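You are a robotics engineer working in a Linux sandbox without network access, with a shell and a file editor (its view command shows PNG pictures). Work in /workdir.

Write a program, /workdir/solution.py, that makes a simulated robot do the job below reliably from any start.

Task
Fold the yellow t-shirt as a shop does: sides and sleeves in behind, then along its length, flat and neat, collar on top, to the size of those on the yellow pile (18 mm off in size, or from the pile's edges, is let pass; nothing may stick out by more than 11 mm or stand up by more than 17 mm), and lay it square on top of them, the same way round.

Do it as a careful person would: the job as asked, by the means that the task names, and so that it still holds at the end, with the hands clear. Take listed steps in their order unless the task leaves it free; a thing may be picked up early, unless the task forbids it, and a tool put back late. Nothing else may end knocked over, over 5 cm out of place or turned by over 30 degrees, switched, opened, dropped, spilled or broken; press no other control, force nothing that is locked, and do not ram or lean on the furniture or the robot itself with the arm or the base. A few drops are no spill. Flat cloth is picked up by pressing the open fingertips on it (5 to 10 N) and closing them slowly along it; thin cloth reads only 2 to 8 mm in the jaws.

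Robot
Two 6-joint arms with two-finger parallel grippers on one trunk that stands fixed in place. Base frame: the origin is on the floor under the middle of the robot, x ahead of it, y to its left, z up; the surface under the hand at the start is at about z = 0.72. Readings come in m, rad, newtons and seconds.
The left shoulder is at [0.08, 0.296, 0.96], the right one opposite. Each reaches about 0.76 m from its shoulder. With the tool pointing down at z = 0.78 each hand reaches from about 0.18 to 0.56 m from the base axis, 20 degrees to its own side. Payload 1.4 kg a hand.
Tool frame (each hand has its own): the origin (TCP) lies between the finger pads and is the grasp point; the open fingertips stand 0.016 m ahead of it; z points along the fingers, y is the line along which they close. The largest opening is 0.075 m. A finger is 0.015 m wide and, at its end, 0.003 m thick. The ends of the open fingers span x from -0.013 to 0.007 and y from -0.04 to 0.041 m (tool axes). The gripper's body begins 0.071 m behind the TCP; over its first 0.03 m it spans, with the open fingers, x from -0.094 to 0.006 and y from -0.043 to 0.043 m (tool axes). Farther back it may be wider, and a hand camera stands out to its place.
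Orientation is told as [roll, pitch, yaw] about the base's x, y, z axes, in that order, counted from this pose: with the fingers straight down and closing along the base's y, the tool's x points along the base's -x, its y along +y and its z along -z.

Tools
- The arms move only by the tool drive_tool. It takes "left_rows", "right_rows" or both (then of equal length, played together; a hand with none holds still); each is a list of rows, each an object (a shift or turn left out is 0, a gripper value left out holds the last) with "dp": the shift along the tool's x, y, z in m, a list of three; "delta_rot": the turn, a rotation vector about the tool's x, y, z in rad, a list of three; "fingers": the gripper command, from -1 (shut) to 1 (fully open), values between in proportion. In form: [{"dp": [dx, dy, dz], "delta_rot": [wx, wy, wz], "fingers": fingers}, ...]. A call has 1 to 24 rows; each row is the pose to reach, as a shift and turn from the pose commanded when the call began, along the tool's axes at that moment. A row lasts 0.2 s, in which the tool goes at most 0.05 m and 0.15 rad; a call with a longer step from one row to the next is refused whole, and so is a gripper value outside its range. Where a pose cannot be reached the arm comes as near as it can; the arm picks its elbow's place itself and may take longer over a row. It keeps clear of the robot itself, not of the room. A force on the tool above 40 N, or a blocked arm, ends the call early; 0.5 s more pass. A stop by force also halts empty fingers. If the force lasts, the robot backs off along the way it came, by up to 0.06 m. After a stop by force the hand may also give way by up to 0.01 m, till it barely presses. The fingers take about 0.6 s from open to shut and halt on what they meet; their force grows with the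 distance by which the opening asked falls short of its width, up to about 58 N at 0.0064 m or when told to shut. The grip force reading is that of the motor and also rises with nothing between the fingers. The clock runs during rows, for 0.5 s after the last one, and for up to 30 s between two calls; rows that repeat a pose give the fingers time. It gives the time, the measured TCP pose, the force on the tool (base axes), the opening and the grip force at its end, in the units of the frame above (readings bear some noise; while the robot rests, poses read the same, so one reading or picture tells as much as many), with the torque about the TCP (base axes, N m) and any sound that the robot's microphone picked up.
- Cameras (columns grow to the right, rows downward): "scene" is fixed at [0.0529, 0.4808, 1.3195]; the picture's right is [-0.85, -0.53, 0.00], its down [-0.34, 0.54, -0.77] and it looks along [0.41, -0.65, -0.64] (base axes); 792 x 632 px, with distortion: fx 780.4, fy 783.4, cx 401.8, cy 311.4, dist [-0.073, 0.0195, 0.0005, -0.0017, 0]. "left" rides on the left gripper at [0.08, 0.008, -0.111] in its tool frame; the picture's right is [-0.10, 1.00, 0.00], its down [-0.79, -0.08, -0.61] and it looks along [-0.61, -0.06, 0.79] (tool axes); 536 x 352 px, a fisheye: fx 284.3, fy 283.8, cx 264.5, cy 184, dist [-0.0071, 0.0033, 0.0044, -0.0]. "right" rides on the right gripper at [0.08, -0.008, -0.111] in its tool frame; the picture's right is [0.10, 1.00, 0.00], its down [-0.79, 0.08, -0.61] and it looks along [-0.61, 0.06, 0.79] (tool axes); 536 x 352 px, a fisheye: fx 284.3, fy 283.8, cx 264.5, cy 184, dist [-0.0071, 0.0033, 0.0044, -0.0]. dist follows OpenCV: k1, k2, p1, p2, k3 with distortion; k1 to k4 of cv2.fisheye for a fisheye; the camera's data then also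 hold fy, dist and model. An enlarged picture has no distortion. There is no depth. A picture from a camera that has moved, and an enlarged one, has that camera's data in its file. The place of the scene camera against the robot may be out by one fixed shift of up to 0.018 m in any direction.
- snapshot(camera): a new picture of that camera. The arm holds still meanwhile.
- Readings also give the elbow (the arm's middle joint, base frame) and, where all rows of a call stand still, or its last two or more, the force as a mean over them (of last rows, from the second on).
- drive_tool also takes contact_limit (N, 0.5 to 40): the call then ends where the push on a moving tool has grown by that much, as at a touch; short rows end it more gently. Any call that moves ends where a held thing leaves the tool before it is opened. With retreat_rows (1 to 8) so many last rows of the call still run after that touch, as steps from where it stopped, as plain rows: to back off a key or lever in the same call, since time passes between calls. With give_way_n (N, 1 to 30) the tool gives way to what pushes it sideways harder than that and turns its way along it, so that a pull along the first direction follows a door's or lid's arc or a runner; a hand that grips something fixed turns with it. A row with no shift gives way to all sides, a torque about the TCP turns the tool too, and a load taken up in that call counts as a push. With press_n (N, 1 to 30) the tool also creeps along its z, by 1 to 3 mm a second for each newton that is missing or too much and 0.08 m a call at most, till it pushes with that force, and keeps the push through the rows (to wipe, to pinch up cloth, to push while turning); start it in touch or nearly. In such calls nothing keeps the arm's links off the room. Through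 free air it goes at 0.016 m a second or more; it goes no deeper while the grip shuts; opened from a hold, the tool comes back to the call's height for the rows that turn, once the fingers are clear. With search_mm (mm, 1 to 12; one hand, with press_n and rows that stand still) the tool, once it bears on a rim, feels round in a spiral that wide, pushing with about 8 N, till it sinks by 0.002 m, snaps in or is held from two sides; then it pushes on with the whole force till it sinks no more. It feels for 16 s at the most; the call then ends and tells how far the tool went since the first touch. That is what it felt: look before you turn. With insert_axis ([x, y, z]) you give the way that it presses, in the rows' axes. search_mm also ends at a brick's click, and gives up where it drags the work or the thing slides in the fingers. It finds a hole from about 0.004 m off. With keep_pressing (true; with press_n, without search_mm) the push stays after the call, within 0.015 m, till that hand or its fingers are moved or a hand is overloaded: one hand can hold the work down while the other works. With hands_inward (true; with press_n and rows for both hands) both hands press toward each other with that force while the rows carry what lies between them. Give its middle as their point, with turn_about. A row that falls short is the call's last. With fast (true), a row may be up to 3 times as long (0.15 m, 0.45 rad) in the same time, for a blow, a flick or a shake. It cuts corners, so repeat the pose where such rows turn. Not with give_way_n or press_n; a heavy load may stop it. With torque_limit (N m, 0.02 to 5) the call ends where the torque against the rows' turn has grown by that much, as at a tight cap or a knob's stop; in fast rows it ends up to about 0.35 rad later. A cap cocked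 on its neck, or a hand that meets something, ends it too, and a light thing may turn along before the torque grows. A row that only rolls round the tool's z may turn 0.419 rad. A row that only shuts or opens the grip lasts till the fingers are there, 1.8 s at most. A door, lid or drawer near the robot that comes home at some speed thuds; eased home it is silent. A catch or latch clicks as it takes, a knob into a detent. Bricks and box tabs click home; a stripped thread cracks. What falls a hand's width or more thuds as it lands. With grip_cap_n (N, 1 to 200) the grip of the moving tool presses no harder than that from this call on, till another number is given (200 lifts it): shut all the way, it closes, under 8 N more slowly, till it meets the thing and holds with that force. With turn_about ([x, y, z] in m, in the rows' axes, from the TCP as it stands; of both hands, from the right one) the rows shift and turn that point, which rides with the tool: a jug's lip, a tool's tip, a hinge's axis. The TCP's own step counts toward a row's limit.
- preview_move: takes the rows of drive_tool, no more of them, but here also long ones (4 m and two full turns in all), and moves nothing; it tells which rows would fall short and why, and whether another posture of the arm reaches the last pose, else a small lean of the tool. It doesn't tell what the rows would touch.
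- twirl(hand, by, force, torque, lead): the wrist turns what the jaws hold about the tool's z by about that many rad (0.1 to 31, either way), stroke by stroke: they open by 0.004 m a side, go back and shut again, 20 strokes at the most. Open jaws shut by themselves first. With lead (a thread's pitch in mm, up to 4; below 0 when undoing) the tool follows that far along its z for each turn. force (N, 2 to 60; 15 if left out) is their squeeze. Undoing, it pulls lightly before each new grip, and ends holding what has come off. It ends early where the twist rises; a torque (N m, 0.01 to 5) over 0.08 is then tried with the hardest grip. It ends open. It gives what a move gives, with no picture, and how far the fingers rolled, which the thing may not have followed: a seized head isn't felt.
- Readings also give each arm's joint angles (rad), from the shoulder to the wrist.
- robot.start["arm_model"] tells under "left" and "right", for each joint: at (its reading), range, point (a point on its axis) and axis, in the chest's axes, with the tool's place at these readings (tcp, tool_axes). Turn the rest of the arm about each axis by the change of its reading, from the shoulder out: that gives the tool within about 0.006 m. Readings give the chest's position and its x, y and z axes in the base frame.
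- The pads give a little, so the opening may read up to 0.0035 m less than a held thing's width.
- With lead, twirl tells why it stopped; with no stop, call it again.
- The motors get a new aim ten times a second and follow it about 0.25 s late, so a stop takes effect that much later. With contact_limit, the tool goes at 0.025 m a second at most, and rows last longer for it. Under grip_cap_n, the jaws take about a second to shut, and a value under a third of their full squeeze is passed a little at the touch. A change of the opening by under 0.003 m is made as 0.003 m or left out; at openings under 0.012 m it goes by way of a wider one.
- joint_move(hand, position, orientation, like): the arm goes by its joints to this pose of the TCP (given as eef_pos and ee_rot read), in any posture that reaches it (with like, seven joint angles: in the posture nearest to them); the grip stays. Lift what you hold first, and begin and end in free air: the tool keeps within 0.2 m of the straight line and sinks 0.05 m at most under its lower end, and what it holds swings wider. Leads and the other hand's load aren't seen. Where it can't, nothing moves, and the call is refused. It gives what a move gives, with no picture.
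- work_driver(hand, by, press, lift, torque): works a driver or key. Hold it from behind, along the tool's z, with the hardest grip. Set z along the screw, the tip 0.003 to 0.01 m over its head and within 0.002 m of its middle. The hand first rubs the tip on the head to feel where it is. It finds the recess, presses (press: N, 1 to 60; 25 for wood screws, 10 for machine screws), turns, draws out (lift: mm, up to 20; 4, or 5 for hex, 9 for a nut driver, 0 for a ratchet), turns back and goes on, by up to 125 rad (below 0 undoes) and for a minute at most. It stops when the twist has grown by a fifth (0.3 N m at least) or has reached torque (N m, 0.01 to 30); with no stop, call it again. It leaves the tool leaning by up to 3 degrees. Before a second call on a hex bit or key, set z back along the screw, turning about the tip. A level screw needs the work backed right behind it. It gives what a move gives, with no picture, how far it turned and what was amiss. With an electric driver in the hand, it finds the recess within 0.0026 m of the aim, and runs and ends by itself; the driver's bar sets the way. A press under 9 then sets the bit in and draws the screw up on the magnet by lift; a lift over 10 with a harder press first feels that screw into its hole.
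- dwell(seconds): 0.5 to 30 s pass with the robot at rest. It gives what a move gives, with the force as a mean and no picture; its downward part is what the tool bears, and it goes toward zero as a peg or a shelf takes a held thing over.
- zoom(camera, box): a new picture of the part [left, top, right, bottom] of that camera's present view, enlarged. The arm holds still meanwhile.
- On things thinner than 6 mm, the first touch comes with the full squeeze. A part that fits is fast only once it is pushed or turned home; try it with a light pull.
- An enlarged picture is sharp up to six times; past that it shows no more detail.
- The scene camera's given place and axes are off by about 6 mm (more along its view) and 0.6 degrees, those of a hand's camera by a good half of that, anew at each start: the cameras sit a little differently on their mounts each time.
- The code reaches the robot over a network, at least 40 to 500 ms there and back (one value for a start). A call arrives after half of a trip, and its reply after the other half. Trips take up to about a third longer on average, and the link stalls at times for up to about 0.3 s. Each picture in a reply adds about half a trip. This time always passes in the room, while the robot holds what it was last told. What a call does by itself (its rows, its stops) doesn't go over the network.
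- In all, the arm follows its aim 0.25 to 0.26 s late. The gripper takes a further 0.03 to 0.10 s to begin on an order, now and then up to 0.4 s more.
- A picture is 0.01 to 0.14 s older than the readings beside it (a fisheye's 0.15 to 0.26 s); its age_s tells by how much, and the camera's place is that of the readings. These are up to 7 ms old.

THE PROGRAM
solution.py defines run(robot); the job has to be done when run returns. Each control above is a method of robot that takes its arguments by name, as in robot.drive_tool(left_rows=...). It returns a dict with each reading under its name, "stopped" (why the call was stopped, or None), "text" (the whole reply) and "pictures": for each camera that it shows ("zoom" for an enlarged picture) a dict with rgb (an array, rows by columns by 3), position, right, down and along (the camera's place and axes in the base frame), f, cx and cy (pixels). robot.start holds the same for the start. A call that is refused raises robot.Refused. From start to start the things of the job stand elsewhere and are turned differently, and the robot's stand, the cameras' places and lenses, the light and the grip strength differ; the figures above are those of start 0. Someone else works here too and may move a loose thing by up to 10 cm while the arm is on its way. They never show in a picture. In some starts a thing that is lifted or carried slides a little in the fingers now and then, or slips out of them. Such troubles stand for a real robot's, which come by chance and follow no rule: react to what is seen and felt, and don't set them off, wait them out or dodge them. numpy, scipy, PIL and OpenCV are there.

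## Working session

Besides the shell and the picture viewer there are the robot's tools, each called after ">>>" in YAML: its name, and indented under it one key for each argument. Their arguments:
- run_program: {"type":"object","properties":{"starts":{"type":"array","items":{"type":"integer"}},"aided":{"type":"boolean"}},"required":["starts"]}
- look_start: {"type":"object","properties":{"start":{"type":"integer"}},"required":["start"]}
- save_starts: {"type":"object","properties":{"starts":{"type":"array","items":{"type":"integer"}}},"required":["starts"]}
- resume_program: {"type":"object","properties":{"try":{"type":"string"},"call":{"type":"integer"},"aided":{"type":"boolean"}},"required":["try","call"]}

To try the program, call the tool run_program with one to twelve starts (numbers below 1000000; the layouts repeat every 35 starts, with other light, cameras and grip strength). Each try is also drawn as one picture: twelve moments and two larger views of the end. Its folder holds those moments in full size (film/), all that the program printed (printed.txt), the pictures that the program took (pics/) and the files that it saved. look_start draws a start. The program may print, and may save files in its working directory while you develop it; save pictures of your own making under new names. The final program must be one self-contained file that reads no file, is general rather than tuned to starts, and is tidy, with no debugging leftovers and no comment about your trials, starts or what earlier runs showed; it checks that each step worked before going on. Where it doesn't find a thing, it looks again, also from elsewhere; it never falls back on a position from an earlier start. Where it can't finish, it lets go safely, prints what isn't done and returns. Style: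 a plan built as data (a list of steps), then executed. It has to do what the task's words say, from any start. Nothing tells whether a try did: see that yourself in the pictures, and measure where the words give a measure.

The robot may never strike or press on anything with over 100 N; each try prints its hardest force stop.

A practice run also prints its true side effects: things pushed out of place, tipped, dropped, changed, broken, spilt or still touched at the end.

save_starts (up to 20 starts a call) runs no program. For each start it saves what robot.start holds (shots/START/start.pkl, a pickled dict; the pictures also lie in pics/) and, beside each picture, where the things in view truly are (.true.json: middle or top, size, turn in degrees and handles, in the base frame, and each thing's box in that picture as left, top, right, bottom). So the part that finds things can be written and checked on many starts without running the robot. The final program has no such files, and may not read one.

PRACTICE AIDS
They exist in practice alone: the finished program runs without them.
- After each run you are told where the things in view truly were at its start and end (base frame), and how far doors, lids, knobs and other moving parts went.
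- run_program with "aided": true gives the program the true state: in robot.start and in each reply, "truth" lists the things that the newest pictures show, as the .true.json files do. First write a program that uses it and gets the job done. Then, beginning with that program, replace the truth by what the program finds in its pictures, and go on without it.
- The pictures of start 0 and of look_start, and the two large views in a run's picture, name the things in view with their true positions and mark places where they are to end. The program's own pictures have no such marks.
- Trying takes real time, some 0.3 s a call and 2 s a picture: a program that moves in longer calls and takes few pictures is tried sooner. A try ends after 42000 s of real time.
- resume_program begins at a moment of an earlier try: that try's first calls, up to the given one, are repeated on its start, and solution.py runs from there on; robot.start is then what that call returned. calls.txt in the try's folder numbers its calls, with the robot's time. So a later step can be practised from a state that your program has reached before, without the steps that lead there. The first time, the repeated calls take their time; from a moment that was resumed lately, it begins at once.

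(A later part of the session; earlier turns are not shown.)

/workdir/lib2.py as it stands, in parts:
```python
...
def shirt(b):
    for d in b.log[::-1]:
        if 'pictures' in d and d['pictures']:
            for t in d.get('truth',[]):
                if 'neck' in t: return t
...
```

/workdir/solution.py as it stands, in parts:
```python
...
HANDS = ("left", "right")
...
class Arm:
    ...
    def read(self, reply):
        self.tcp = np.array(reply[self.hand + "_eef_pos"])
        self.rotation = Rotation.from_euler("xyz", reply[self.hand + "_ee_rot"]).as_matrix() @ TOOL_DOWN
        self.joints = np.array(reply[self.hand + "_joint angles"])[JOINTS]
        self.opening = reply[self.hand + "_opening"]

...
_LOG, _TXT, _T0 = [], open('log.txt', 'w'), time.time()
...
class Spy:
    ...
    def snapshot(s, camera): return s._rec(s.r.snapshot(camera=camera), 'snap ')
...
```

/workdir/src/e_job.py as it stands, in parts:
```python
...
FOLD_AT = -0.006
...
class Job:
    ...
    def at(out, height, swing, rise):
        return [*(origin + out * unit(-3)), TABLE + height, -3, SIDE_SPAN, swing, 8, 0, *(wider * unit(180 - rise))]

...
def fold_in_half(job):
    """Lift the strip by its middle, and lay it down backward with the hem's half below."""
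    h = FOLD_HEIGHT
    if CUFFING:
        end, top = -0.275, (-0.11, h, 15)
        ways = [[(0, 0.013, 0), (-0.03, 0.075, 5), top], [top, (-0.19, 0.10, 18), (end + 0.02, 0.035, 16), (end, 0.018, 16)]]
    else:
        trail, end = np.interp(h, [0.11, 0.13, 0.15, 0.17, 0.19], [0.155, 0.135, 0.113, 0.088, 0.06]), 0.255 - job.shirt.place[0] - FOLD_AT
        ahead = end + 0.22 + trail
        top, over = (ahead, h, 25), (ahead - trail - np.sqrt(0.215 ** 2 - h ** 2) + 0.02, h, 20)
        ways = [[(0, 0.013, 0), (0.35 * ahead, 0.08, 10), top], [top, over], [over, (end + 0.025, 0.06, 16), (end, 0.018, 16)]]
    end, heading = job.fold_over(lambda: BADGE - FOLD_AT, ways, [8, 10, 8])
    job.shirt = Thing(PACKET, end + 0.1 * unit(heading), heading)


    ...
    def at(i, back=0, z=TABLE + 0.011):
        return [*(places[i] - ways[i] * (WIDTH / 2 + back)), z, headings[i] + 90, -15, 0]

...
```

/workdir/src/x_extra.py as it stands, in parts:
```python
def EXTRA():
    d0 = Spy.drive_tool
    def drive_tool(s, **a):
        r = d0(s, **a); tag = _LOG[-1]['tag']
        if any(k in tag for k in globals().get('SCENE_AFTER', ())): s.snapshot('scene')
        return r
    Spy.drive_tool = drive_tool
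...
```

```bash
cd /workdir; cat src/a_geom.py src/d_move.py; cat mk10.py build.py src/x_extra.py
```

```text
"""Fold the yellow t-shirt as a shop does and lay it on the yellow pile.

The shirt is turned on the table till both hands reach its left side, pinched there, lifted and laid
down in a zigzag, which folds both sides in behind. The strip is turned back, pinched across its
middle and laid on the pile, which is drawn within reach for that and pushed back afterwards.
"""
from collections import namedtuple

import cv2
import numpy as np
from scipy.interpolate import PchipInterpolator, RBFInterpolator
from scipy.spatial.transform import Rotation

HANDS = ("left", "right")
TABLE = 0.72                          # height of the table top
TOOL_DOWN = np.diag([-1.0, 1.0, -1.0])
FINGERTIP = 0.016                     # how far the fingertips stand ahead of the TCP
WIDE = 0.075                          # the largest opening


class Trouble(Exception):
    """A step did not work."""


# ---------------------------------------------------------------- geometry
# A pose is (x, y, z, yaw, tilt, lean) of the fingertips, in m and degrees. The fingers close across
# the yaw; tilt swings them forward along it, lean to its right. The camera rides behind them.

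def unit(degrees):
    return np.array([np.cos(np.radians(degrees)), np.sin(np.radians(degrees))])


def bearing(vector):
    return np.degrees(np.arctan2(vector[1], vector[0]))


def skew(v):
    return np.array([[0, -v[2], v[1]], [v[2], 0, -v[0]], [-v[1], v[0], 0]])


def turned(rotvec):
    return cv2.Rodrigues(np.asarray(rotvec, float))[0]


def rotvec(matrix):
    return cv2.Rodrigues(matrix)[0].ravel()


def squared_up(axes):
    u, _, vt = np.linalg.svd(np.array(axes, float).T)
    return u @ vt


def tool_axes(yaw, tilt, lean):
    yaw, tilt, lean = np.radians([yaw, tilt, lean])
    return turned([0, 0, yaw]) @ turned([-lean, 0, 0]) @ turned([0, -tilt, 0]) @ TOOL_DOWN


def eased(count):
    """Fractions of a way, one for each row, slow at both ends."""
    t = np.arange(1, count + 1) / count
    return t - 0.8 * np.sin(2 * np.pi * t) / (2 * np.pi)


def curve(waypoints, count):
    """Rows along a smooth curve through waypoints that begin with x, y, z."""
    waypoints = np.array(waypoints, float)
    way = np.r_[0, np.cumsum(np.linalg.norm(np.diff(waypoints[:, :3], axis=0), axis=1) + 1e-4)]
    return PchipInterpolator(way / way[-1], waypoints)(eased(count))


# ---------------------------------------------------------------- arms
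# An arm's error is what its readings leave out: six joint offsets (rad) and a shift (m).

ERROR_SPREAD = np.r_[np.radians([0.8, 0.5, 0.6, 2.0, 1.8, 2.2]), 0.003, 0.003, 0.005]
PLAY = np.r_[np.radians([0.1, 0.1, 0.15, 0.7, 0.5, 0.4]), 0.0015, 0.0015, 0.002]
JOINTS = [0, 1, 3, 4, 5, 6]           # the seventh listed joint is fixed


class Arm:
    """One arm's kinematics, its latest readings and its estimated error."""

    def __init__(self, hand, start):
        model, chest = start["arm_model"][hand], np.array(start["chest position"])
        axes = np.array(model["axis"])[JOINTS]
        self.hand = hand
        self.zero = np.array(model["at"])[JOINTS]
        self.points = np.array(model["point"])[JOINTS] + chest
        self.axes = axes / np.linalg.norm(axes, axis=1, keepdims=True)
        self.zero_axes = squared_up(model["tool_axes"])
        self.zero_tip = np.array(model["tcp"]) + chest + self.zero_axes[:, 2] * FINGERTIP
        self.limits = np.array(model["range"])[JOINTS] + [0.07, -0.07]
        self.limits[2, 0] = 0.72      # a nearly straight elbow misreads forces
        self.usual_error = np.zeros(9)
        self.error = np.zeros(9)
        self.read(start)
        self.pose = np.r_[self.tip(), np.degrees(start[hand + "_ee_rot"][2]), 0, 0]

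    def read(self, reply):
        self.tcp = np.array(reply[self.hand + "_eef_pos"])
        self.rotation = Rotation.from_euler("xyz", reply[self.hand + "_ee_rot"]).as_matrix() @ TOOL_DOWN
        self.joints = np.array(reply[self.hand + "_joint angles"])[JOINTS]
        self.opening = reply[self.hand + "_opening"]

    def forward(self, joints):
        """Fingertip, tool axes, and how a turn of each joint shifts and turns the fingertip."""
        rotation, shift, points, axes = np.eye(3), np.zeros(3), np.zeros((6, 3)), np.zeros((6, 3))
        for i in range(6):
            points[i], axes[i] = rotation @ self.points[i] + shift, rotation @ self.axes[i]
            rotation = rotation @ turned(self.axes[i] * (joints[i] - self.zero[i]))
            shift = points[i] - rotation @ self.points[i]
        tip = rotation @ self.zero_tip + shift
        return tip, rotation @ self.zero_axes, np.vstack([np.cross(axes, tip - points).T, axes.T])

    def error_effect(self, joints, point=None):
        """The matrix that takes an error to the shift and turn of the fingertip, or of a point on the hand."""
        tip, _, effect = self.forward(joints)
        if point is not None:
            effect[:3] -= skew(point - tip) @ effect[3:]
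        return np.hstack([effect, np.eye(6, 3)])

    def slip(self, joints):
        """The shift and turn from the fingertips as read to the true ones. Heights are taken as read."""
        return self.error_effect(joints) @ self.error * [1, 1, 0, 1, 1, 1]

    def tip(self):
        return self.tcp + self.rotation[:, 2] * FINGERTIP + self.slip(self.joints)[:3]

    def inverse(self, tip, rotation, joints):
        """Joints that put the fingertips there, with the nearest orientation that the arm can take."""
        weight = np.r_[1, 1, 1, 0.02, 0.02, 0.02]
        for _ in range(30):
            now, axes, effect = self.forward(joints)
            miss, effect, free = weight * np.r_[tip - now, rotvec(rotation @ axes.T)], weight[:, None] * effect, np.ones(6, bool)
            for _ in range(3):
                step = np.linalg.solve((effect * free).T @ (effect * free) + 2e-5 * np.eye(6), (effect * free).T @ miss)
                stuck = free & np.where(step < 0, joints <= self.limits[:, 0], joints >= self.limits[:, 1])
                if not stuck.any():
                    break
                free &= ~stuck
            size = np.abs(step).max()
            joints = np.clip(joints + step * min(1, 0.3 / max(size, 1e-9)), *self.limits.T)
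            if size < 2e-3:
                break
        return joints

    def tilt_needed(self, place, yaw):
        """The least tilt with which the fingertips reach a place on the table, both at one height."""
        for tilt in range(0, 42, 3):
            axes = tool_axes(yaw, tilt, 0)
            reached = self.forward(self.inverse(np.r_[place, TABLE + 0.04], axes, self.zero))[1]
            if np.linalg.norm(rotvec(axes @ reached.T)) < 0.015:
                break
        return tilt

    def aims(self, poses):
        """The TCP places and tool axes to command so that the fingertips truly take these poses."""
        aims, joints = [], self.joints
        for pose in poses:
            slip = self.slip(joints)
            tip = pose[:3] - slip[:3]
            joints = self.inverse(tip, turned(-slip[3:]) @ tool_axes(*pose[3:]), joints)
            axes = self.forward(joints)[1]
            aims.append((tip - axes[:, 2] * FINGERTIP, axes))
        return aims



# ---------------------------------------------------------------- moving

ROW_SHIFT, ROW_TURN, CALL_ROWS = 0.048, 0.145, 24
HOLDING = 0.0012                      # shut jaws that read wider than this have cloth between them
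TWO_PLIES = 0.0022                    # and wider than this, a pinch of both the front and the back


def finger_command(opening):
    return float(np.clip(2 * opening / WIDE - 1, -1, 1))


def abreast(rows, facing):
    """Both hands' poses from rows of x, y, z, heading, span, swing, left tilt, right tilt.

    The hands stand side by side across the heading and close along it; swing brings the fingers of both
    forward. The right hand is turned to the left, and the left one either faces it or is turned alike.
    """
    x, y, z, heading, span, swing, *tilts = np.atleast_2d(rows).T
    paths = {}
    for hand, side, tilt in zip(HANDS, (1, -1), tilts):
        out, turn = side * span / 2 * unit(heading + 90), -side if facing else 1
        paths[hand] = np.column_stack([x + out[0], y + out[1], z, heading + 90 * turn, tilt, swing * turn])
    return paths


def astride(rows):
    """Both hands' poses from rows of x, y, z, heading, span, pitch, lean, opening.

    The hands close across the heading and lean toward each other; the place and the span are those of
    their outer fingertips. Pitch brings the fingers of both forward.
    """
    x, y, z, heading, span, pitch, lean, opening = np.atleast_2d(rows).T
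    paths = {}
    for hand, side in zip(HANDS, (1, -1)):
        turn = Rotation.from_euler("ZYX", np.column_stack([heading, -pitch, -side * lean]), degrees=True)
        out = np.column_stack([*(side * span / 2 * unit(heading + 90)), 0 * z])
        yaw, roll, tilt = turn.as_euler("ZXY", degrees=True).T
        middle = np.column_stack([x, y, z]) + out - turn.apply([0, side / 2, 0]) * opening[:, None]
        paths[hand] = np.column_stack([middle, yaw, -tilt, -roll])
    return paths


def between(left, right, z):
    """The x, y, z, heading and span with which the hands stand at two places."""
    return [*(left + right) / 2, z, (bearing(left - right) + 90) % 360 - 180, np.linalg.norm(left - right)]


class Hands:
    """Both arms, with their grips and cameras."""

    def __init__(self, robot):
        self.robot = robot
        self.arms = {hand: Arm(hand, robot.start) for hand in HANDS}

    def drive(self, rows, **options):
        try:
            reply = self.robot.drive_tool(**{hand + "_rows": rows[hand] for hand in rows}, **options)
        except self.robot.Refused as refusal:
            raise Trouble(f"a move was refused: {refusal}") from refusal
        for arm in self.arms.values():
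            arm.read(reply)
        if reply["stopped"]:
            raise Trouble(f"a move was stopped: {reply['stopped']}")

    def follow(self, paths, opening=None, **options):
        """Take the fingertips through poses, a row for each, with more rows where a step is too long."""
        arms = [self.arms[hand] for hand in paths]
        aims = list(zip(*(arm.aims(np.atleast_2d(paths[arm.hand])) for arm in arms)))
        stages, grips = [[(arm.tcp, arm.rotation) for arm in arms]], []
        for stage, width in zip(aims, np.broadcast_to(opening, len(aims))):
            steps = [(p0, r0, p1 - p0, rotvec(r0.T @ r1)) for (p0, r0), (p1, r1) in zip(stages[-1], stage)]
            count = 1 + int(max(max(np.linalg.norm(shift) / ROW_SHIFT, np.linalg.norm(turn) / ROW_TURN) for *_, shift, turn in steps))
            stages += [[(p0 + shift * k, r0 @ turned(turn * k)) for p0, r0, shift, turn in steps] for k in np.arange(1, count + 1) / count]
            grips += [{} if width is None else {"fingers": finger_command(width)}] * count
        for arm in arms:
            arm.pose = np.atleast_2d(paths[arm.hand])[-1]
        for first in range(0, len(grips), CALL_ROWS):
            begin, *chunk = stages[first:first + CALL_ROWS + 1]
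            self.drive({arm.hand: [{"dp": (r0.T @ (stage[i][0] - p0)).tolist(), "delta_rot": rotvec(r0.T @ stage[i][1]).tolist(), **grip}
                                   for stage, grip in zip(chunk, grips[first:])] for i, (arm, (p0, r0)) in enumerate(zip(arms, begin))}, **options)
        for arm in arms:
            if np.linalg.norm(arm.tip() - arm.pose[:3]) > 0.03:
                raise Trouble(f"the {arm.hand} hand does not get where it should")

    def move(self, goals, opening=None):
        """Go straight to a pose for each hand, and come to rest gently."""
        begins = {hand: self.now(hand) for hand in goals}
        ways = {hand: np.ravel(goals[hand]) - begins[hand] for hand in goals}
        count = 3 + int(max(max(np.linalg.norm(way[:3]) / 0.028, np.linalg.norm(way[3:]) / 5) for way in ways.values()))
        self.follow({hand: begins[hand] + eased(count)[:, None] * ways[hand] for hand in goals}, opening)

    def now(self, hand):
        return np.r_[self.arms[hand].tip(), self.arms[hand].pose[3:]]

    def shifted(self, hands, shift):
        return {hand: self.now(hand) + np.r_[shift, 0, 0, 0] for hand in hands}

    def press(self, poses, force, opening):
        """Set the open fingertips down at these poses and press."""
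        self.move(poses, opening)
        self.drive({hand: [{"dp": [0, 0, 0]}] * 4 for hand in poses}, press_n=force)

    def slide(self, paths, force, opening):
        """Come down at the start of each path, press, take what lies there along the paths, and rise."""
        self.move({hand: path[0] + [0, 0, 0.07, 0, 0, 0] for hand, path in paths.items()}, opening)
        self.press({hand: path[0] for hand, path in paths.items()}, force, opening)
        self.follow({hand: path[1:] - path[0] + self.now(hand) for hand, path in paths.items()}, press_n=force)
        self.move(self.shifted(paths, [0, 0, 0.07]))

    def pinch(self, poses, opening, force, stages=(0.5, 0)):
        """Pick up flat cloth: press the open fingertips on it and close them slowly."""
        self.press(poses, force, opening)
        self.drive({hand: [{"fingers": finger_command(opening * k)} for k in stages] for hand in poses}, press_n=force)
        self.check_hold(TWO_PLIES)

    def check_hold(self, least=HOLDING):
        for hand, arm in self.arms.items():
            if arm.opening < least:
                raise Trouble(f"the {hand} hand does not hold the cloth")

    def carry(self, paths):
        self.follow(paths)
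        self.check_hold()

    def release(self, away, opening=0.03):
        """Open a little, then leave upward and to the side."""
        leave = np.outer([0, 0.02, 0.04, 0.4, 1], np.r_[away, 0.065, 0, 0, 0])
        self.follow({hand: self.now(hand) + leave for hand in HANDS}, opening)

    def look(self, hands=HANDS):
        return [Picture(self.robot.snapshot(camera=hand)["pictures"][hand], self.arms[hand]) for hand in hands]
from build import *
import sys
S=[5,3,4,26,7,13,16,30,9,29,34,8]; V={}
GR=[dict(GRIP_LEAN=22,GRIP_OPENING=.055,GRIP_PUSH=.028,GRIP_PIN=True,GRIP_BITE=.02),dict(GRIP_LEAN=38,GRIP_OPENING=.06,GRIP_PUSH=.018,GRIP_PIN=False,GRIP_BITE=.012),dict(GRIP_LEAN=52,GRIP_OPENING=.06,GRIP_PUSH=.026,GRIP_PIN=False,GRIP_BITE=.016)]
FO=[dict(CUFFING=True,FOLD_HEIGHT=.135),dict(CUFFING=True,FOLD_HEIGHT=.16),dict(CUFFING=False,FOLD_HEIGHT=.145,STRIP_PLACE=[.48,.07]),dict(CUFFING=False,FOLD_HEIGHT=.175,STRIP_PLACE=[.48,.07])]
for i,s in enumerate(S): V[s]={**GR[i%3],**FO[i//3]}
if sys.argv[1:]==['dry']:
    import d3; d3.check(V)
else: build(V,open('src/x_ghost.py' if sys.argv[1:] else 'src/x_extra.py').read()+'PLAN.pop()\n'); print(list(V))
from cam import truth
PARTS=['a_geom','b_vision','c_shapes','d_move','e_job']
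def source(): return ''.join(open(f'/workdir/src/{p}.py').read().rstrip('\n')+'\n' for p in PARTS)
def build(V=None,extra='',out='solution.py'):
    s=source()
    if V is not None:
        K={}
        for k,v in V.items():
            if k is None: K[None]=v; continue
            c=[x for x in truth(k%35) if 'neck' in x][0]['centre']; K[round(c[0],3),round(c[1],3)]=v
        assert len(K)==len(V)
        s+=open('/workdir/src/z_dev.py').read()+'VAR='+repr(K)+'\n'+extra
    open('/workdir/'+out,'w').write(s)
if __name__=='__main__': build()
def EXTRA():
    d0 = Spy.drive_tool
    def drive_tool(s, **a):
        r = d0(s, **a); tag = _LOG[-1]['tag']
        if any(k in tag for k in globals().get('SCENE_AFTER', ())): s.snapshot('scene')
        return r
    Spy.drive_tool = drive_tool
SCENE_AFTER = ('carry', 'release', 'push_pile/follow')
```

```bash
cd /workdir; cat src/b_vision.py src/c_shapes.py src/z_dev.py; cat r7.py r4.py r1.py r2.py
```

```text
# ---------------------------------------------------------------- seeing

BADGE_RADIUS = 0.030
SLACK = 0.007                         # how far cloth usually lies from its ideal outline


class Picture:
    """A hand camera's picture with the table's colour as white, and the arm's posture at the time."""

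    def __init__(self, data, arm):
        image = cv2.GaussianBlur(data["rgb"].astype(np.float32), (0, 0), 0.8) + 3
        few = image[::4, ::4].reshape(-1, 3)
        palest = few.min(1)
        self.image = image / np.median(few[palest >= np.percentile(palest, 90)], 0)
        self.focal, self.middle = np.array([data["f"], data["fy"]]), np.array([data["cx"], data["cy"]])
        self.lens = np.r_[np.array(data["dist"])[3::-1], 1]
        self.axes, self.place = squared_up([data["right"], data["down"], data["along"]]), np.array(data["position"])
        self.arm, self.effect = arm, arm.error_effect(arm.joints, self.place)
        self.error = arm.usual_error

    def camera(self):
        slip = self.effect @ self.error
        return self.place + slip[:3], turned(slip[3:]) @ self.axes

    def pixels(self, points):
        place, axes = self.camera()
        seen = (points - place) @ axes
        aside = np.hypot(seen[..., 0], seen[..., 1]) + 1e-9
        angle = np.arctan2(aside, seen[..., 2])
        return self.middle + self.focal * seen[..., :2] * (angle * np.polyval(self.lens, angle ** 2) / aside)[..., None]

    def rays(self, pixels):
        """Directions in the camera's axes."""
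        flat = (pixels - self.middle) / self.focal
        angle = radius = np.linalg.norm(flat, axis=1) + 1e-9
        for _ in range(3):
            angle = radius / np.polyval(self.lens, angle ** 2)
        return np.c_[flat * (np.sin(angle) / radius)[:, None], np.cos(angle)]

    def colours(self, pixels):
        """At a grid of pixels: yellowness, whether it is yellow cloth, whether it is white."""
        colour = cv2.remap(self.image, pixels.astype(np.float32), None, cv2.INTER_LINEAR)
        red, green, blue = np.moveaxis(colour, -1, 0)
        tint = green - blue
        cloth = (tint > 0.42 * green) & (green > 0.2) & (red < 1.45 * green)
        return tint, cloth, (np.abs(tint) < 0.22 * green) & (green > 0.36)

    def edges(self, points, normals, reach):
        """Where cloth gives way to white along each normal: found or not, the pixel, and metres per pixel."""
        count, steps = 41, np.linspace(-reach, reach, 41)
        pixels = self.pixels(points[:, None] + normals[:, None] * steps[:, None])
        tint, cloth, white = self.colours(pixels)
        pitch = np.linalg.norm(pixels[:, -1] - pixels[:, 0], axis=1) / (count - 1) + 1e-3
        wide = np.clip(np.round(3 / pitch), 1, 9).astype(int)
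        narrow, line = np.maximum(wide // 3, 1), np.arange(len(points))

        def at(values, offset):
            return values[line[:, None], np.clip(np.arange(count) + offset[:, None], 0, count - 1)]

        fall = (at(tint, -narrow) - at(tint, narrow)) * (1 - 0.3 * np.abs(steps) / reach)
        fall *= at(cloth, -wide) & (at(tint, wide) < 0.3 * at(tint, -wide)) & at(white, 2 * wide)
        best = fall.argmax(1)
        found = (fall[line, best] > 0.02) & (best > 0) & (best < count - 1)
        return found, pixels[line, best], (steps[1] - steps[0]) / pitch


class Shape:
    """A thing's outline, with its white badge if that shows, as edge points in its own axes.

    u runs toward the collar and v to the left of that. corners: rows of u, v, z, clockwise. top: the height
    of the upper face. rough: how far the edges' height may be out. Cloth warps as its anchors shift.
    """

    def __init__(self, corners, top, rough, badge=None, anchors=(), keep=None, tall=False):
        self.corners, self.top, self.rough, self.badge, self.tall = np.array(corners, float), top, rough, badge, tall
        self.anchors = np.array(anchors, float).reshape(-1, 2)
        self.blend = RBFInterpolator(self.anchors, np.eye(len(anchors))) if anchors else lambda points: np.zeros((len(points), 0))
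        edge = []
        for a, b in zip(self.corners, np.roll(self.corners, -1, 0)):
            length = np.linalg.norm(b[:2] - a[:2])
            if length > 0.015:
                normal = np.array([a[1] - b[1], b[0] - a[0], 0]) / length
                edge += [(a + (b - a) * k / length, normal, False) for k in np.linspace(0.006, length - 0.006, int(length / 0.012))]
        if badge:
            edge += [(np.r_[badge + BADGE_RADIUS * unit(angle), top], np.r_[-unit(angle), 0], True) for angle in range(0, 360, 18)]
        edge = [e for e in edge if keep is None or keep(e[0])]
        self.points, self.normals, self.on_badge = (np.array(column) for column in zip(*edge))
        self.shares = self.blend(self.points[:, :2])
        self.give = (self.shares[:, :, None] * self.normals[:, None, :2]).reshape(len(edge), self.anchors.size)

    def stencil(self, heading, cell):
        """A top view for matching: positive on cloth, negative on the badge and just outside."""
        half = int((np.linalg.norm(self.corners[:, :2], axis=1).max() + 0.03) / cell)
        axes = np.array([unit(heading), unit(heading + 90)]) / cell
        inside = np.zeros((2 * half + 1, 2 * half + 1), np.float32)
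        cv2.fillPoly(inside, [np.int32(np.round(self.corners[:, :2] @ axes + half))], 1)
        stencil = 2 * inside - cv2.dilate(inside, np.ones((9, 9)))
        if self.badge:
            cv2.circle(stencil, tuple(int(k) for k in np.round(self.badge @ axes + half)), int(BADGE_RADIUS / cell), -2, -1)
        return stencil


class Thing:
    """Where a shape lies: its origin, its heading in degrees, and the shifts of its anchors."""

    def __init__(self, shape, place, heading, warp=None):
        self.shape, self.place, self.heading = shape, np.array(place, float), float(heading)
        self.warp = 0 * shape.anchors if warp is None else warp
        self.edge_count, self.agreement = 0, 0.0

    def at(self, u, v):
        u, v = (u, v) + self.shape.blend([[u, v]])[0] @ self.warp
        return self.place + u * unit(self.heading) + v * unit(self.heading + 90)

    def outline(self):
        axes = turned([0, 0, np.radians(self.heading)]).T
        points = self.shape.points + self.shape.shares @ self.warp @ np.eye(2, 3)
        return points @ axes + np.r_[self.place, 0], self.shape.normals @ axes


def search(pictures, shape, area, headings):
    """The best match of a shape, its origin within an area (x from, x to, y from, y to), in a top view."""
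    cell = 0.006
    stencils = [shape.stencil(heading, cell) for heading in headings]
    margin = len(stencils[0]) // 2 * cell
    x, y = np.meshgrid(np.arange(area[0] - margin, area[1] + margin + cell, cell), np.arange(area[2] - margin, area[3] + margin + cell, cell))
    votes = np.zeros(x.shape, np.float32)
    for picture in pictures:
        _, cloth, white = picture.colours(picture.pixels(np.dstack([x, y, np.full(x.shape, shape.top)])))
        votes += cloth.astype(np.float32) - white
    matches = [cv2.minMaxLoc(cv2.matchTemplate(np.clip(votes, -1, 1), stencil, cv2.TM_CCORR)) for stencil in stencils]
    best = int(np.argmax([match[1] for match in matches]))
    return Thing(shape, np.array([area[0], area[2]]) + cell * np.array(matches[best][3]), headings[best])


def fit(pictures, guess, doubt=0.05, arm_doubt=PLAY, reaches=(0.045, 0.03, 0.018, 0.01, 0.008)):
    """Move a thing's outline onto the edges in the pictures, and refine the arms' errors with it.

    The unknowns are the thing's place, heading and warp, an error for each arm and some play for each picture.
    """
    shape, size = guess.shape, 3 + guess.warp.size
    spread = np.r_[doubt, doubt, doubt * 4, np.full(guess.warp.size, SLACK), np.tile(arm_doubt, 2), np.tile(PLAY, len(pictures))]
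    slots = [(size + 9 * HANDS.index(p.arm.hand) + np.arange(9), size + 18 + 9 * i + np.arange(9)) for i, p in enumerate(pictures)]
    unknown = np.zeros(len(spread))

    def apply():
        for picture, (shared, own) in zip(pictures, slots):
            picture.error = picture.arm.usual_error + unknown[shared] + unknown[own]
        return Thing(shape, guess.place + unknown[:2], guess.heading + np.degrees(unknown[2]), guess.warp + unknown[3:size].reshape(-1, 2))

    def slant(picture, points, normals):
        """How far each edge seems to move inward when it rises by one unit."""
        back = picture.camera()[0] - points
        return (back * normals).sum(1) / back[:, 2]

    def in_sight(picture, points, normals):
        """Grazing views tell nothing, and a tall thing's near sides show its lower layers, not its outline."""
        slants = slant(picture, points, normals)
        steep = np.linalg.norm(picture.camera()[0] - points, axis=1) < 3 * (picture.camera()[0][2] - points[:, 2])
        return steep & (np.abs(slants) * shape.rough < 0.006) & (shape.on_badge | ~((slants > 0.02) & shape.tall))

    thing = apply()
    for reach in reaches:
        points, normals = thing.outline()
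        marks = []
        for picture in pictures:
            found, pixels, grain = picture.edges(points, normals, reach)
            found &= in_sight(picture, points, normals)
            noise = np.sqrt(grain ** 2 + (shape.rough * slant(picture, points, normals)) ** 2 + 0.002 ** 2)
            marks.append((found, picture.rays(pixels[found]), noise[found]))
        for _ in range(2):
            normal_matrix, pull, thing_count = np.diag(spread ** -2.0), unknown * spread ** -2.0, 0
            for picture, (shared, own), (found, rays, noise) in zip(pictures, slots, marks):
                place, axes = picture.camera()
                point, normal, way = points[found], normals[found], rays @ axes.T
                way *= ((point[:, 2] - place[2]) / way[:, 2])[:, None]
                miss = ((place + way - point) * normal).sum(1)
                slide = np.c_[normal[:, :2], -(normal * way).sum(1) / way[:, 2]]
                slope = np.zeros((len(miss), len(unknown)))
                slope[:, :2], slope[:, 3:size] = -normal[:, :2], -shape.give[found]
                slope[:, 2] = -np.cross(place + way - np.r_[thing.place, 0], normal)[:, 2]
                slope[:, shared] = slope[:, own] = np.c_[slide, np.cross(way, slide)] @ picture.effect
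                weight = 1 / noise ** 2 / (1 + (miss / np.maximum(1.5 * noise, reach / 4)) ** 2)
                normal_matrix += (slope.T * weight) @ slope
                pull += (slope.T * weight) @ miss
                thing_count += int((np.abs(miss) < 2 * noise).sum())
            unknown -= np.linalg.solve(normal_matrix, pull)
            thing = apply()
            points, normals = thing.outline()
    wrong = 0
    for picture in pictures:
        _, cloth, white = picture.colours(picture.pixels(points[:, None] + normals[:, None] * np.array([[-0.012], [0.012]])))
        wrong += int(((white[:, 0] | cloth[:, 1]) & in_sight(picture, points, normals) & ~shape.on_badge).sum())
    thing.edge_count, thing.agreement = thing_count, thing_count / max(thing_count + wrong, 1)
    return thing



# ---------------------------------------------------------------- the shirts

HEM, SHOULDER, NECK = -0.2435, 0.231, 0.2435      # places along the flat shirt, from its middle
BADGE = 0.1165
WIDTH, LENGTH, PILE_TOP = 0.215, 0.244, TABLE + 0.058
HALF = 0.101                                      # half the width of the strip that the side folds leave
CUFF = 0.097                                      # how much of the hem's end is turned under first
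COLLAR = [(NECK, 0.071), (0.257, 0.059), (0.2465, 0.038), (0.242, 0.015)]
OPEN_SIDE = [(HEM, 0.184), (0.0515, 0.185), (0.0385, 0.222), (0.1395, 0.286), (0.2155, 0.150)]


def both_sides(left, *height):
    return [(u, v, *height) for u, v in left] + [(u, -v, *height) for u, v in reversed(left)]


FLAT = Shape(both_sides(OPEN_SIDE + COLLAR, TABLE + 0.0035), TABLE + 0.006, 0.002, (BADGE, 0))
SHIRT = Shape(FLAT.corners, FLAT.top, 0.002, FLAT.badge, both_sides([(HEM, 0.184), (0.05, 0.185), (0.14, 0.286)]) + [(NECK, 0)])
STRIP_SIDE = [(HEM, HALF - 0.005), (0, HALF), (SHOULDER, HALF + 0.005)]
STRIP = Shape(both_sides(STRIP_SIDE + COLLAR, TABLE + 0.010), TABLE + 0.013, 0.004, (BADGE, 0), both_sides(STRIP_SIDE) + [(BADGE, 0)])
CUFF_SIDE = [(HEM + CUFF, HALF - 0.002)] + STRIP_SIDE[1:]
CUFFED = Shape(both_sides(CUFF_SIDE + COLLAR, TABLE + 0.011), TABLE + 0.014, 0.004, (BADGE, 0), both_sides(CUFF_SIDE) + [(BADGE, 0)])
PACKET_SIDE = [(-0.12, HALF - 0.003), (SHOULDER - 0.12, HALF + 0.005)]
PACKET = Shape(both_sides(PACKET_SIDE + [(u - 0.12, v) for u, v in COLLAR], TABLE + 0.015), TABLE + 0.024, 0.005, (BADGE - 0.12, 0),
               both_sides(PACKET_SIDE) + [(BADGE - 0.12, 0)])
PILE = Shape([(u, v, TABLE + 0.048) for u, v in [
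    (-0.106, 0.090), (-0.052, 0.098), (0.024, 0.103), (0.090, 0.103), (0.123, 0.072), (0.120, -0.050), (0.113, -0.090),
    (0.090, -0.112), (0.0, -0.112), (-0.050, -0.108), (-0.110, -0.099), (-0.114, -0.040), (-0.110, 0.045)]],
    TABLE + 0.053, 0.003, (-0.014, 0.003), tall=True)
PILE_NEAR_HALF = Shape(PILE.corners, PILE.top, 0.003, PILE.badge, keep=lambda point: point[0] < 0, tall=True)
ON_PILE = Shape(both_sides([(-0.122, 0.102), (0.105, 0.11), (0.122, 0.075)], PILE_TOP + 0.012), PILE_TOP + 0.025, 0.004, (-0.01, 0),
                both_sides([(-0.122, 0.102), (0.105, 0.11)]) + [(-0.01, 0)], tall=True)


# ================================================================ development only
import builtins, inspect, pickle, time, traceback
_LOG, _TXT, _T0 = [], open('log.txt', 'w'), time.time()
def note(*a): builtins.print(*a, file=_TXT, flush=True)
def _where():
    f, names = inspect.currentframe(), []
    while f:
        if f.f_code.co_name in ('carry_out', 'run', '_run'): break
        names.append(f.f_code.co_name); f = f.f_back
    return '/'.join(n for n in reversed(names) if n not in ('_where', 'drive_tool', 'snapshot', 'drive', '<listcomp>', '<dictcomp>', '_rec', '_fit', 'dwell', 'check'))
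_JOB = []
class Spy:
    def __init__(s, robot): s.r, s.start, s.Refused, s.last = robot, robot.start, robot.Refused, robot.start; _LOG.append({**robot.start, 'tag': 'start'})
    def _rec(s, r, kind, **k): _LOG.append({**s.last, **r, 'tag': kind + _where(), **k}); return r
    def drive_tool(s, **a):
        r = s.last = s._rec(s.r.drive_tool(**a), '', args=a); n = len(a.get('left_rows') or a.get('right_rows'))
        note(len(_LOG) - 1, _LOG[-1]['tag'], n, f"t={r['clock']:.1f} real={time.time()-_T0:.0f}", r['stopped'] or '')
        for h in HANDS:
            if h + '_rows' in a and _JOB:
                arm = _JOB[0].hands.arms[h]; arm.read(r); _LOG[-1][h + '_tip'] = arm.tip(); _LOG[-1][h + '_aim'] = arm.pose
                note('     ', h[0], np.round(arm.tip(), 4), 'off', np.round((arm.tip() - arm.pose[:3]) * 1e3, 1), 'F', r[h + '_force'], r[h + '_opening'])
        for l in r['text'].split('\n'):
            if 'reach' in l or 'sound' in l or 'left the' in l or 'leant' in l: note('    >>', l)
        return r
    def dwell(s, **a): r = s.last = s._rec(s.r.dwell(**a), 'dwell '); return r
    def snapshot(s, camera): return s._rec(s.r.snapshot(camera=camera), 'snap ')
_fit0 = fit
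def fit(pictures, guess, *a, **k):
    t0 = time.process_time(); t = _fit0(pictures, guess, *a, **k); name = next(n for n, v in globals().items() if v is t.shape)
    _LOG[-1].setdefault('fits', []).append(dict(shape=name, place=t.place, heading=t.heading, warp=t.warp, n=t.edge_count, agree=t.agreement, errors=[(p.arm.hand, p.error) for p in pictures]))
    note('  FIT', len(_LOG) - 1, name, np.round(t.place, 4), round(t.heading, 1), np.round(t.warp.ravel() * 1e3).astype(int), t.edge_count, round(t.agreement, 2), f'cpu {time.process_time()-t0:.2f}')
    return t
def mark(job, name, cams=('scene',)):
    T = []
    for c in cams: T += job.hands.robot.snapshot(camera=c).get('truth') or []; _LOG[-1]['mark'] = name
    sh = next((t for t in T if 'neck' in t), None); pl = sorted({str(t): t for t in T if t['name'].startswith('folded')}.values(), key=lambda t: t['centre'][2])
    if T: note('TRUTH', name, repr((sh, [(t['centre'], t['yaw'] + 90) for t in pl])))
_A0 = Arm.aims
def _aims(s, poses):
    out = _A0(s, poses); e = [np.degrees(np.linalg.norm(rotvec(R @ tool_axes(*p[3:]).T))) for p, (_, R) in zip(poses, out)]
    if max(e) > 9: k = int(np.argmax(e)); note('  ORI', s.hand, _where(), round(e[k]), np.round(poses[k], 2))
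    return out
Arm.aims = _aims
_J0 = Job.__init__
def _init(s, robot): _J0(s, robot); _JOB.append(s)
Job.__init__ = _init
_T1 = Trouble.__init__
def _ti(s, *a): _T1(s, *a); note('TROUBLE', *a)
Trouble.__init__ = _ti
def _marked(step):
    def check(job):
        try: step.check(job)
        finally: mark(job, step.action.__name__)
    return step._replace(check=check)
_run = run
def run(robot):
    global PLAN
    key = next((tuple(np.round(t['centre'][:2], 3)) for t in robot.start.get('truth') or [] if 'neck' in t), None)
    v = VAR.get(key, VAR.get(None, {})); note('VAR', v); globals().update(v)
    if 'EXTRA' in globals(): EXTRA()
    PLAN = [_marked(s) for s in PLAN]
    try: _run(Spy(robot))
    except Exception: builtins.print(traceback.format_exc()[-600:]); note(traceback.format_exc())
    finally: pickle.dump(_LOG, open('log.pkl', 'wb'))
"""python r7.py RUN : numbers and top views of the packet as laid"""
from r4 import *
ims=[]
for r in runs(sys.argv[1],sys.argv[2:]):
    L=load(r); v=eval(open(f'runs/{r}/log.txt').readline()[4:]); T=truths(r)
    P=[d for d in L if d['tag']=='fold_onto_pile/take/pinch']
    print(r[9:],{k[-5:]:(x[0][0] if k=='LAY' else x) for k,x in v.items() if k!='FOLD_TILTS'},'jaws',[(round(d['left_opening']*1e3,1),round(d['right_opening']*1e3,1)) for d in P],[l.strip()[8:60] for l in open(f'runs/{r}/log.txt') if l.startswith('TROUBLE')][:3])
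    for k,t,pl in T:
        if t and k=='turn_strip':
            nk=np.array(t['neck'][:2]); c=np.array(t['own_corners'])[:2,:2].mean(0); h=bearing(nk-c); o=nk-unit(h)*.2435
            print('    strip',f(order(loc(t['corners'],o,h))),'own',f(loc(t['own_corners'],o,h)),t['top_z'])
        if t and pl and k=='fold_onto_pile':
            o,h=np.array(pl[-1][0][:2]),pl[-1][1]
            print('    laid ',f(order(loc(t['corners'],o,h))),'own',f(loc(t['own_corners']+[t['neck']],o,h),.782),t['top_z'],t['lies_open'],'pile',[int(x*1e3) for x in loc([p[0] for p in pl],o,h)[:2,0]],round(h))
            I=fits(L,'shirt_is_on_pile')
            if I:
                P,F=fitpics(L,I[0]); im=u8(topview(P[0],F['place'],F['heading'],.795,.168,.168,.0012))[:280,:280]; cv2.rectangle(im,(140-89,140-102),(140+89,140+102),(0,0,255),1); ims.append(lab(im,f"{r[9:]} {t['top_z']}"))
grid(ims,6)
"""python r4.py RUN tag,tag,... [starts] : merged top views at the first fit with that tag"""
from r2 import *
def merged(P,place,hd,z,ur,vr,res):
    V=[topview(p,place,hd,z,ur,vr,res) for p in P]; M=[(v.min(2)>.08)*(v.max(2)>.3)*1.+1e-3 for v in V]
    return u8(sum(v*m[...,None] for v,m in zip(V,M))/sum(M)[...,None])
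def runs(n,only=None):
    R=sorted((r[5:] for r in glob.glob(f'runs/{n}_*')),key=lambda r:int(r.split('start')[1]))
    return [r for r in R if not only or r.split('start')[1] in only]
if __name__=='__main__':
  ims=[]; tags=sys.argv[2].split(',')
  for tag in tags:
   for r in runs(sys.argv[1],sys.argv[3:]):
    L=load(r); I=fits(L,tag); im=np.zeros((280,270,3),np.uint8)
    if I:
        P,F=fitpics(L,I[0]); im=merged(P,F['place'],F['heading'],.727,.28,.27,.002)[:280,:270]; lab(im,f"{r[9:]} {F['agree']:.2f}")
    ims.append(im)
  grid(ims,6)
from off import *
import sys
def truths(r):
    out=[]
    for l in open(f'runs/{r}/log.txt'):
        if l.startswith('TRUTH'): _,k,x=l.split(' ',2); out.append((k,*eval(x)))
    return out
def loc(P,o,h): P=np.array(P); return np.c_[(P[:,:2]-o)@unit(h),(P[:,:2]-o)@unit(h+90),P[:,2]]
def f(X,z=None): return ' '.join('(%4d %4d'%(x[0]*1e3,x[1]*1e3)+(')' if z is None else ' %3d)'%((x[2]-z)*1e3)) for x in X)
def order(X): return X[np.argsort(np.arctan2(X[:,1],X[:,0]))]
if __name__=='__main__':
  for r in sorted(glob.glob(f'runs/{sys.argv[1]}_*')):
    r=r[5:]; print(r,open(f'runs/{r}/log.txt').readline().strip()[4:])
    for k,t,pl in truths(r):
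        if t and k in('fold_sides','turn_strip'):
            nk=np.array(t['neck'][:2]); c=np.array(t['corners'])[:,:2]; hem=c[np.argsort(np.linalg.norm(c-nk,axis=1))[2:]].mean(0); h=bearing(nk-hem); o=nk-unit(h)*.2435
            print('   ',k[:6],f(order(loc(t['corners'],o,h))),'own',f(loc(t['own_corners'],o,h)),t['top_z'],t['lies_open'])
        if t and pl and k in('fold_onto_pile','pat'):
            o,h=np.array(pl[-1][0][:2]),pl[-1][1]
            print('   ',k[:6],f(order(loc(t['corners'],o,h))),'own',f(loc(t['own_corners']+[t['neck']],o,h),.782),t['top_z'],t['lies_open'])
from r1 import *
def fitpics(L,i):
    """pictures belonging to the last fit logged at entry i, with their errors"""
    A=arms(L); F=L[i]['fits'][-1]; P=[]; j=i
    idx=[k for k in range(i,0,-1) if L[k]['tag'].startswith('snap') and next(iter(L[k]['pictures'])) in HANDS][:len(F['errors'])][::-1]
    for k,(h,e) in zip(idx,F['errors']): p=pic(A,L[k]); p.error=e; p.truth=L[k].get('truth'); P.append(p)
    return P,F
def fits(L,key): return [i for i,d in enumerate(L) if 'fits' in d and key in d['tag']]
def u8(v): return np.ascontiguousarray(np.clip(v*215,0,255).astype(np.uint8))
if __name__=='__main__':
  ims=[]
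  for r in sorted(glob.glob(f'runs/{sys.argv[1]}_*')):
    r=r[5:]; L=load(r); I=fits(L,'shirt_is_on_pile')
    if not I: continue
    P,F=fitpics(L,I[0]); k,t,pl=next(x for x in truths(r) if x[0]=='fold_onto_pile'); c,h=np.array(pl[-1][0][:2]),pl[-1][1]
    im=u8(topview(P[0],c,h,.79,.17,.17,.001)); cv2.rectangle(im,(170-107,170-122),(170+107,170+122),(0,0,255),1)
    for k,col in (('corners',(255,0,0)),('own_corners',(0,150,0))):
        for x in t[k]: d=np.array(x[:2])-c; cv2.circle(im,(int(170-d@unit(h+90)*1e3),int(170-d@unit(h)*1e3)),3,col,-1)
    ims.append(lab(im,f"{r[9:]} {t['lies_open']} {t['top_z']}"))
  grid(ims,4)
```

```bash
cd /workdir; python - <<'E'
s=open('src/e_job.py').read()
s=s.replace("""        end, top = -0.275, (-0.11, h, 15)
        ways = [[(0, 0.013, 0), (-0.03, 0.075, 5), top], [top, (-0.19, 0.10, 18), (end + 0.02, 0.035, 16), (end, 0.018, 16)]]""","""        end, top = max(-0.275, 0.25 - job.shirt.at(FOLD_AT, 0)[0]), (-0.11, h, 15)
        ways = [[(0, 0.013, 0), (-0.03, 0.075, 5), top], [top, (-0.19, 0.10, 16), (end + 0.02, 0.035, 12), (end, 0.018, 9)]]""")
s=s.replace("(end + 0.025, 0.06, 16), (end, 0.018, 16)]]","(end + 0.025, 0.06, 14), (end, 0.018, 11)]]")
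open('src/e_job.py','w').write(s)
open('src/x_extra.py','w').write('''def EXTRA():
    d0 = Spy.drive_tool
    def drive_tool(s, **a):
        r = d0(s, **a); tag = _LOG[-1]['tag']
        if any(k in tag for k in SCENE_AFTER): s.snapshot('scene'); _LOG[-1]['after'] = tag
        if any(k in tag for k in HAND_AFTER):
            for h in HANDS: s.snapshot(h); _LOG[-1]['after'] = tag
        return r
    Spy.drive_tool = drive_tool
SCENE_AFTER = ('lay_on_pile/carry', 'fold_over/carry', 'push_pile/follow')
HAND_AFTER = ('lay_on_pile/carry', 'lay_on_pile/go')
''')
E
python mk10.py dry 2>&1 | tail -40; python mk10.py; python -c "import ast;ast.parse(open('solution.py').read())"
```

```text
     ORI right let_go/release/follow/<genexpr>/_aims 14 [ 0.38 -0.37  1.06 20.42  0.    0.  ]
7 7 clock 175 cpu 3.0 []
     ORI left turn_shirt/turn/slide/move/follow/<genexpr>/_aims 15 [  0.61   0.28   0.8  -43.44   0.     0.  ]
     ORI left turn_shirt/turn/slide/press/move/follow/<genexpr>/_aims 15 [  0.61   0.28   0.79 -43.44   0.     0.  ]
     ORI left turn_shirt/turn/slide/follow/<genexpr>/_aims 13 [  0.61   0.29   0.73 -42.33   0.     0.  ]
     ORI right turn_shirt/turn/slide/move/follow/<genexpr>/_aims 10 [ 0.5  -0.03  0.8  13.    0.    0.  ]
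     ORI right side_is_in_reach/find_shirt/find/move/follow/<genexpr>/_aims 9 [ 0.5  -0.03  0.8  13.16  0.    0.  ]
     ORI right lay_on_pile/move/follow/<genexpr>/_aims 21 [  0.49  -0.37   0.89  15.83  11.39 -33.71]
13 13 clock 197 cpu 3.8 []
     ORI left turn_shirt/turn/slide/move/follow/<genexpr>/_aims 16 [  0.56   0.09   0.8  -43.14   0.     0.  ]
     ORI left turn_shirt/turn/slide/press/move/follow/<genexpr>/_aims 16 [  0.56   0.09   0.79 -43.14   0.     0.  ]
     ORI left turn_shirt/turn/slide/follow/<genexpr>/_aims 14 [  0.56   0.1    0.73 -42.04   0.     0.  ]
     ORI right lay_on_pile/carry/carry/follow/<genexpr>/_aims 9 [  0.29  -0.33   1.03  39.15  58.38 -33.86]
16 16 clock 154 cpu 3.1 []
     ORI left lay_on_pile/carry/carry/follow/<genexpr>/_aims 13 [ 0.49 -0.17  0.79 -7.01 10.77 21.65]
     ORI left lay_on_pile/go/follow/<genexpr>/_aims 15 [ 0.48 -0.19  0.79 -7.01 10.77 21.65]
     ORI left lay_on_pile/move/follow/<genexpr>/_aims 9 [ 0.48 -0.12  0.88 -7.16 10.65 21.4 ]
30 30 clock 175 cpu 3.5 []
     ORI left turn_shirt/turn/slide/move/follow/<genexpr>/_aims 15 [  0.57   0.12   0.8  -43.67   0.     0.  ]
     ORI left turn_shirt/turn/slide/press/move/follow/<genexpr>/_aims 14 [  0.57   0.12   0.79 -43.67   0.     0.  ]
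     ORI left turn_shirt/turn/slide/follow/<genexpr>/_aims 12 [  0.57   0.13   0.73 -42.55   0.     0.  ]
9 9 clock 181 cpu 3.7 []
     ORI left turn_shirt/turn/slide/move/follow/<genexpr>/_aims 10 [  0.58   0.27   0.8  -36.86   0.     0.  ]
     ORI left turn_shirt/turn/slide/press/move/follow/<genexpr>/_aims 9 [  0.58   0.27   0.79 -36.86   0.     0.  ]
     ORI right lay_on_pile/carry/carry/follow/<genexpr>/_aims 17 [  0.31  -0.36   1.03  50.15  58.38 -33.86]
     ORI right lay_on_pile/carry/carry/follow/<genexpr>/_aims 16 [  0.31  -0.36   1.02  50.15  58.38 -33.86]
     ORI right lay_on_pile/carry/carry/follow/<genexpr>/_aims 11 [  0.5   -0.33   0.79  20.53  15.98 -50.9 ]
     ORI right lay_on_pile/go/follow/<genexpr>/_aims 17 [  0.51  -0.38   0.88  20.53  15.98 -50.9 ]
     ORI right lay_on_pile/move/follow/<genexpr>/_aims 29 [  0.48  -0.37   0.9   21.67  13.55 -43.14]
     ORI right return_pile/find_pile/find/move/follow/<genexpr>/_aims 9 [ 0.4  -0.55  0.99  9.86  0.    0.  ]
29 29 clock 180 cpu 2.5 []
     ORI right return_pile/find_pile/find/move/follow/<genexpr>/_aims 9 [ 0.4  -0.55  0.99  9.86  0.    0.  ]
34 34 clock 173 cpu 2.4 ['Not done: push the pile back to its place (the pile is not back in its place).']
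     TROUBLE the pile is not back in its place
     ORI right let_go/release/follow/<genexpr>/_aims 14 [  0.32  -0.34   1.06 -15.12   0.     0.  ]
8 8 clock 157 cpu 2.4 []
     ORI left turn_shirt/turn/slide/move/follow/<genexpr>/_aims 16 [  0.61   0.26   0.8  -40.65   0.     0.  ]
     ORI left turn_shirt/turn/slide/press/move/follow/<genexpr>/_aims 16 [  0.61   0.26   0.79 -40.65   0.     0.  ]
     ORI left turn_shirt/turn/slide/follow/<genexpr>/_aims 14 [  0.61   0.26   0.73 -39.6    0.     0.  ]
     ORI right lay_on_pile/carry/carry/follow/<genexpr>/_aims 10 [  0.29  -0.34   1.02  39.15  58.38 -33.86]
[5, 3, 4, 26, 7, 13, 16, 30, 9, 29, 34, 8]
```

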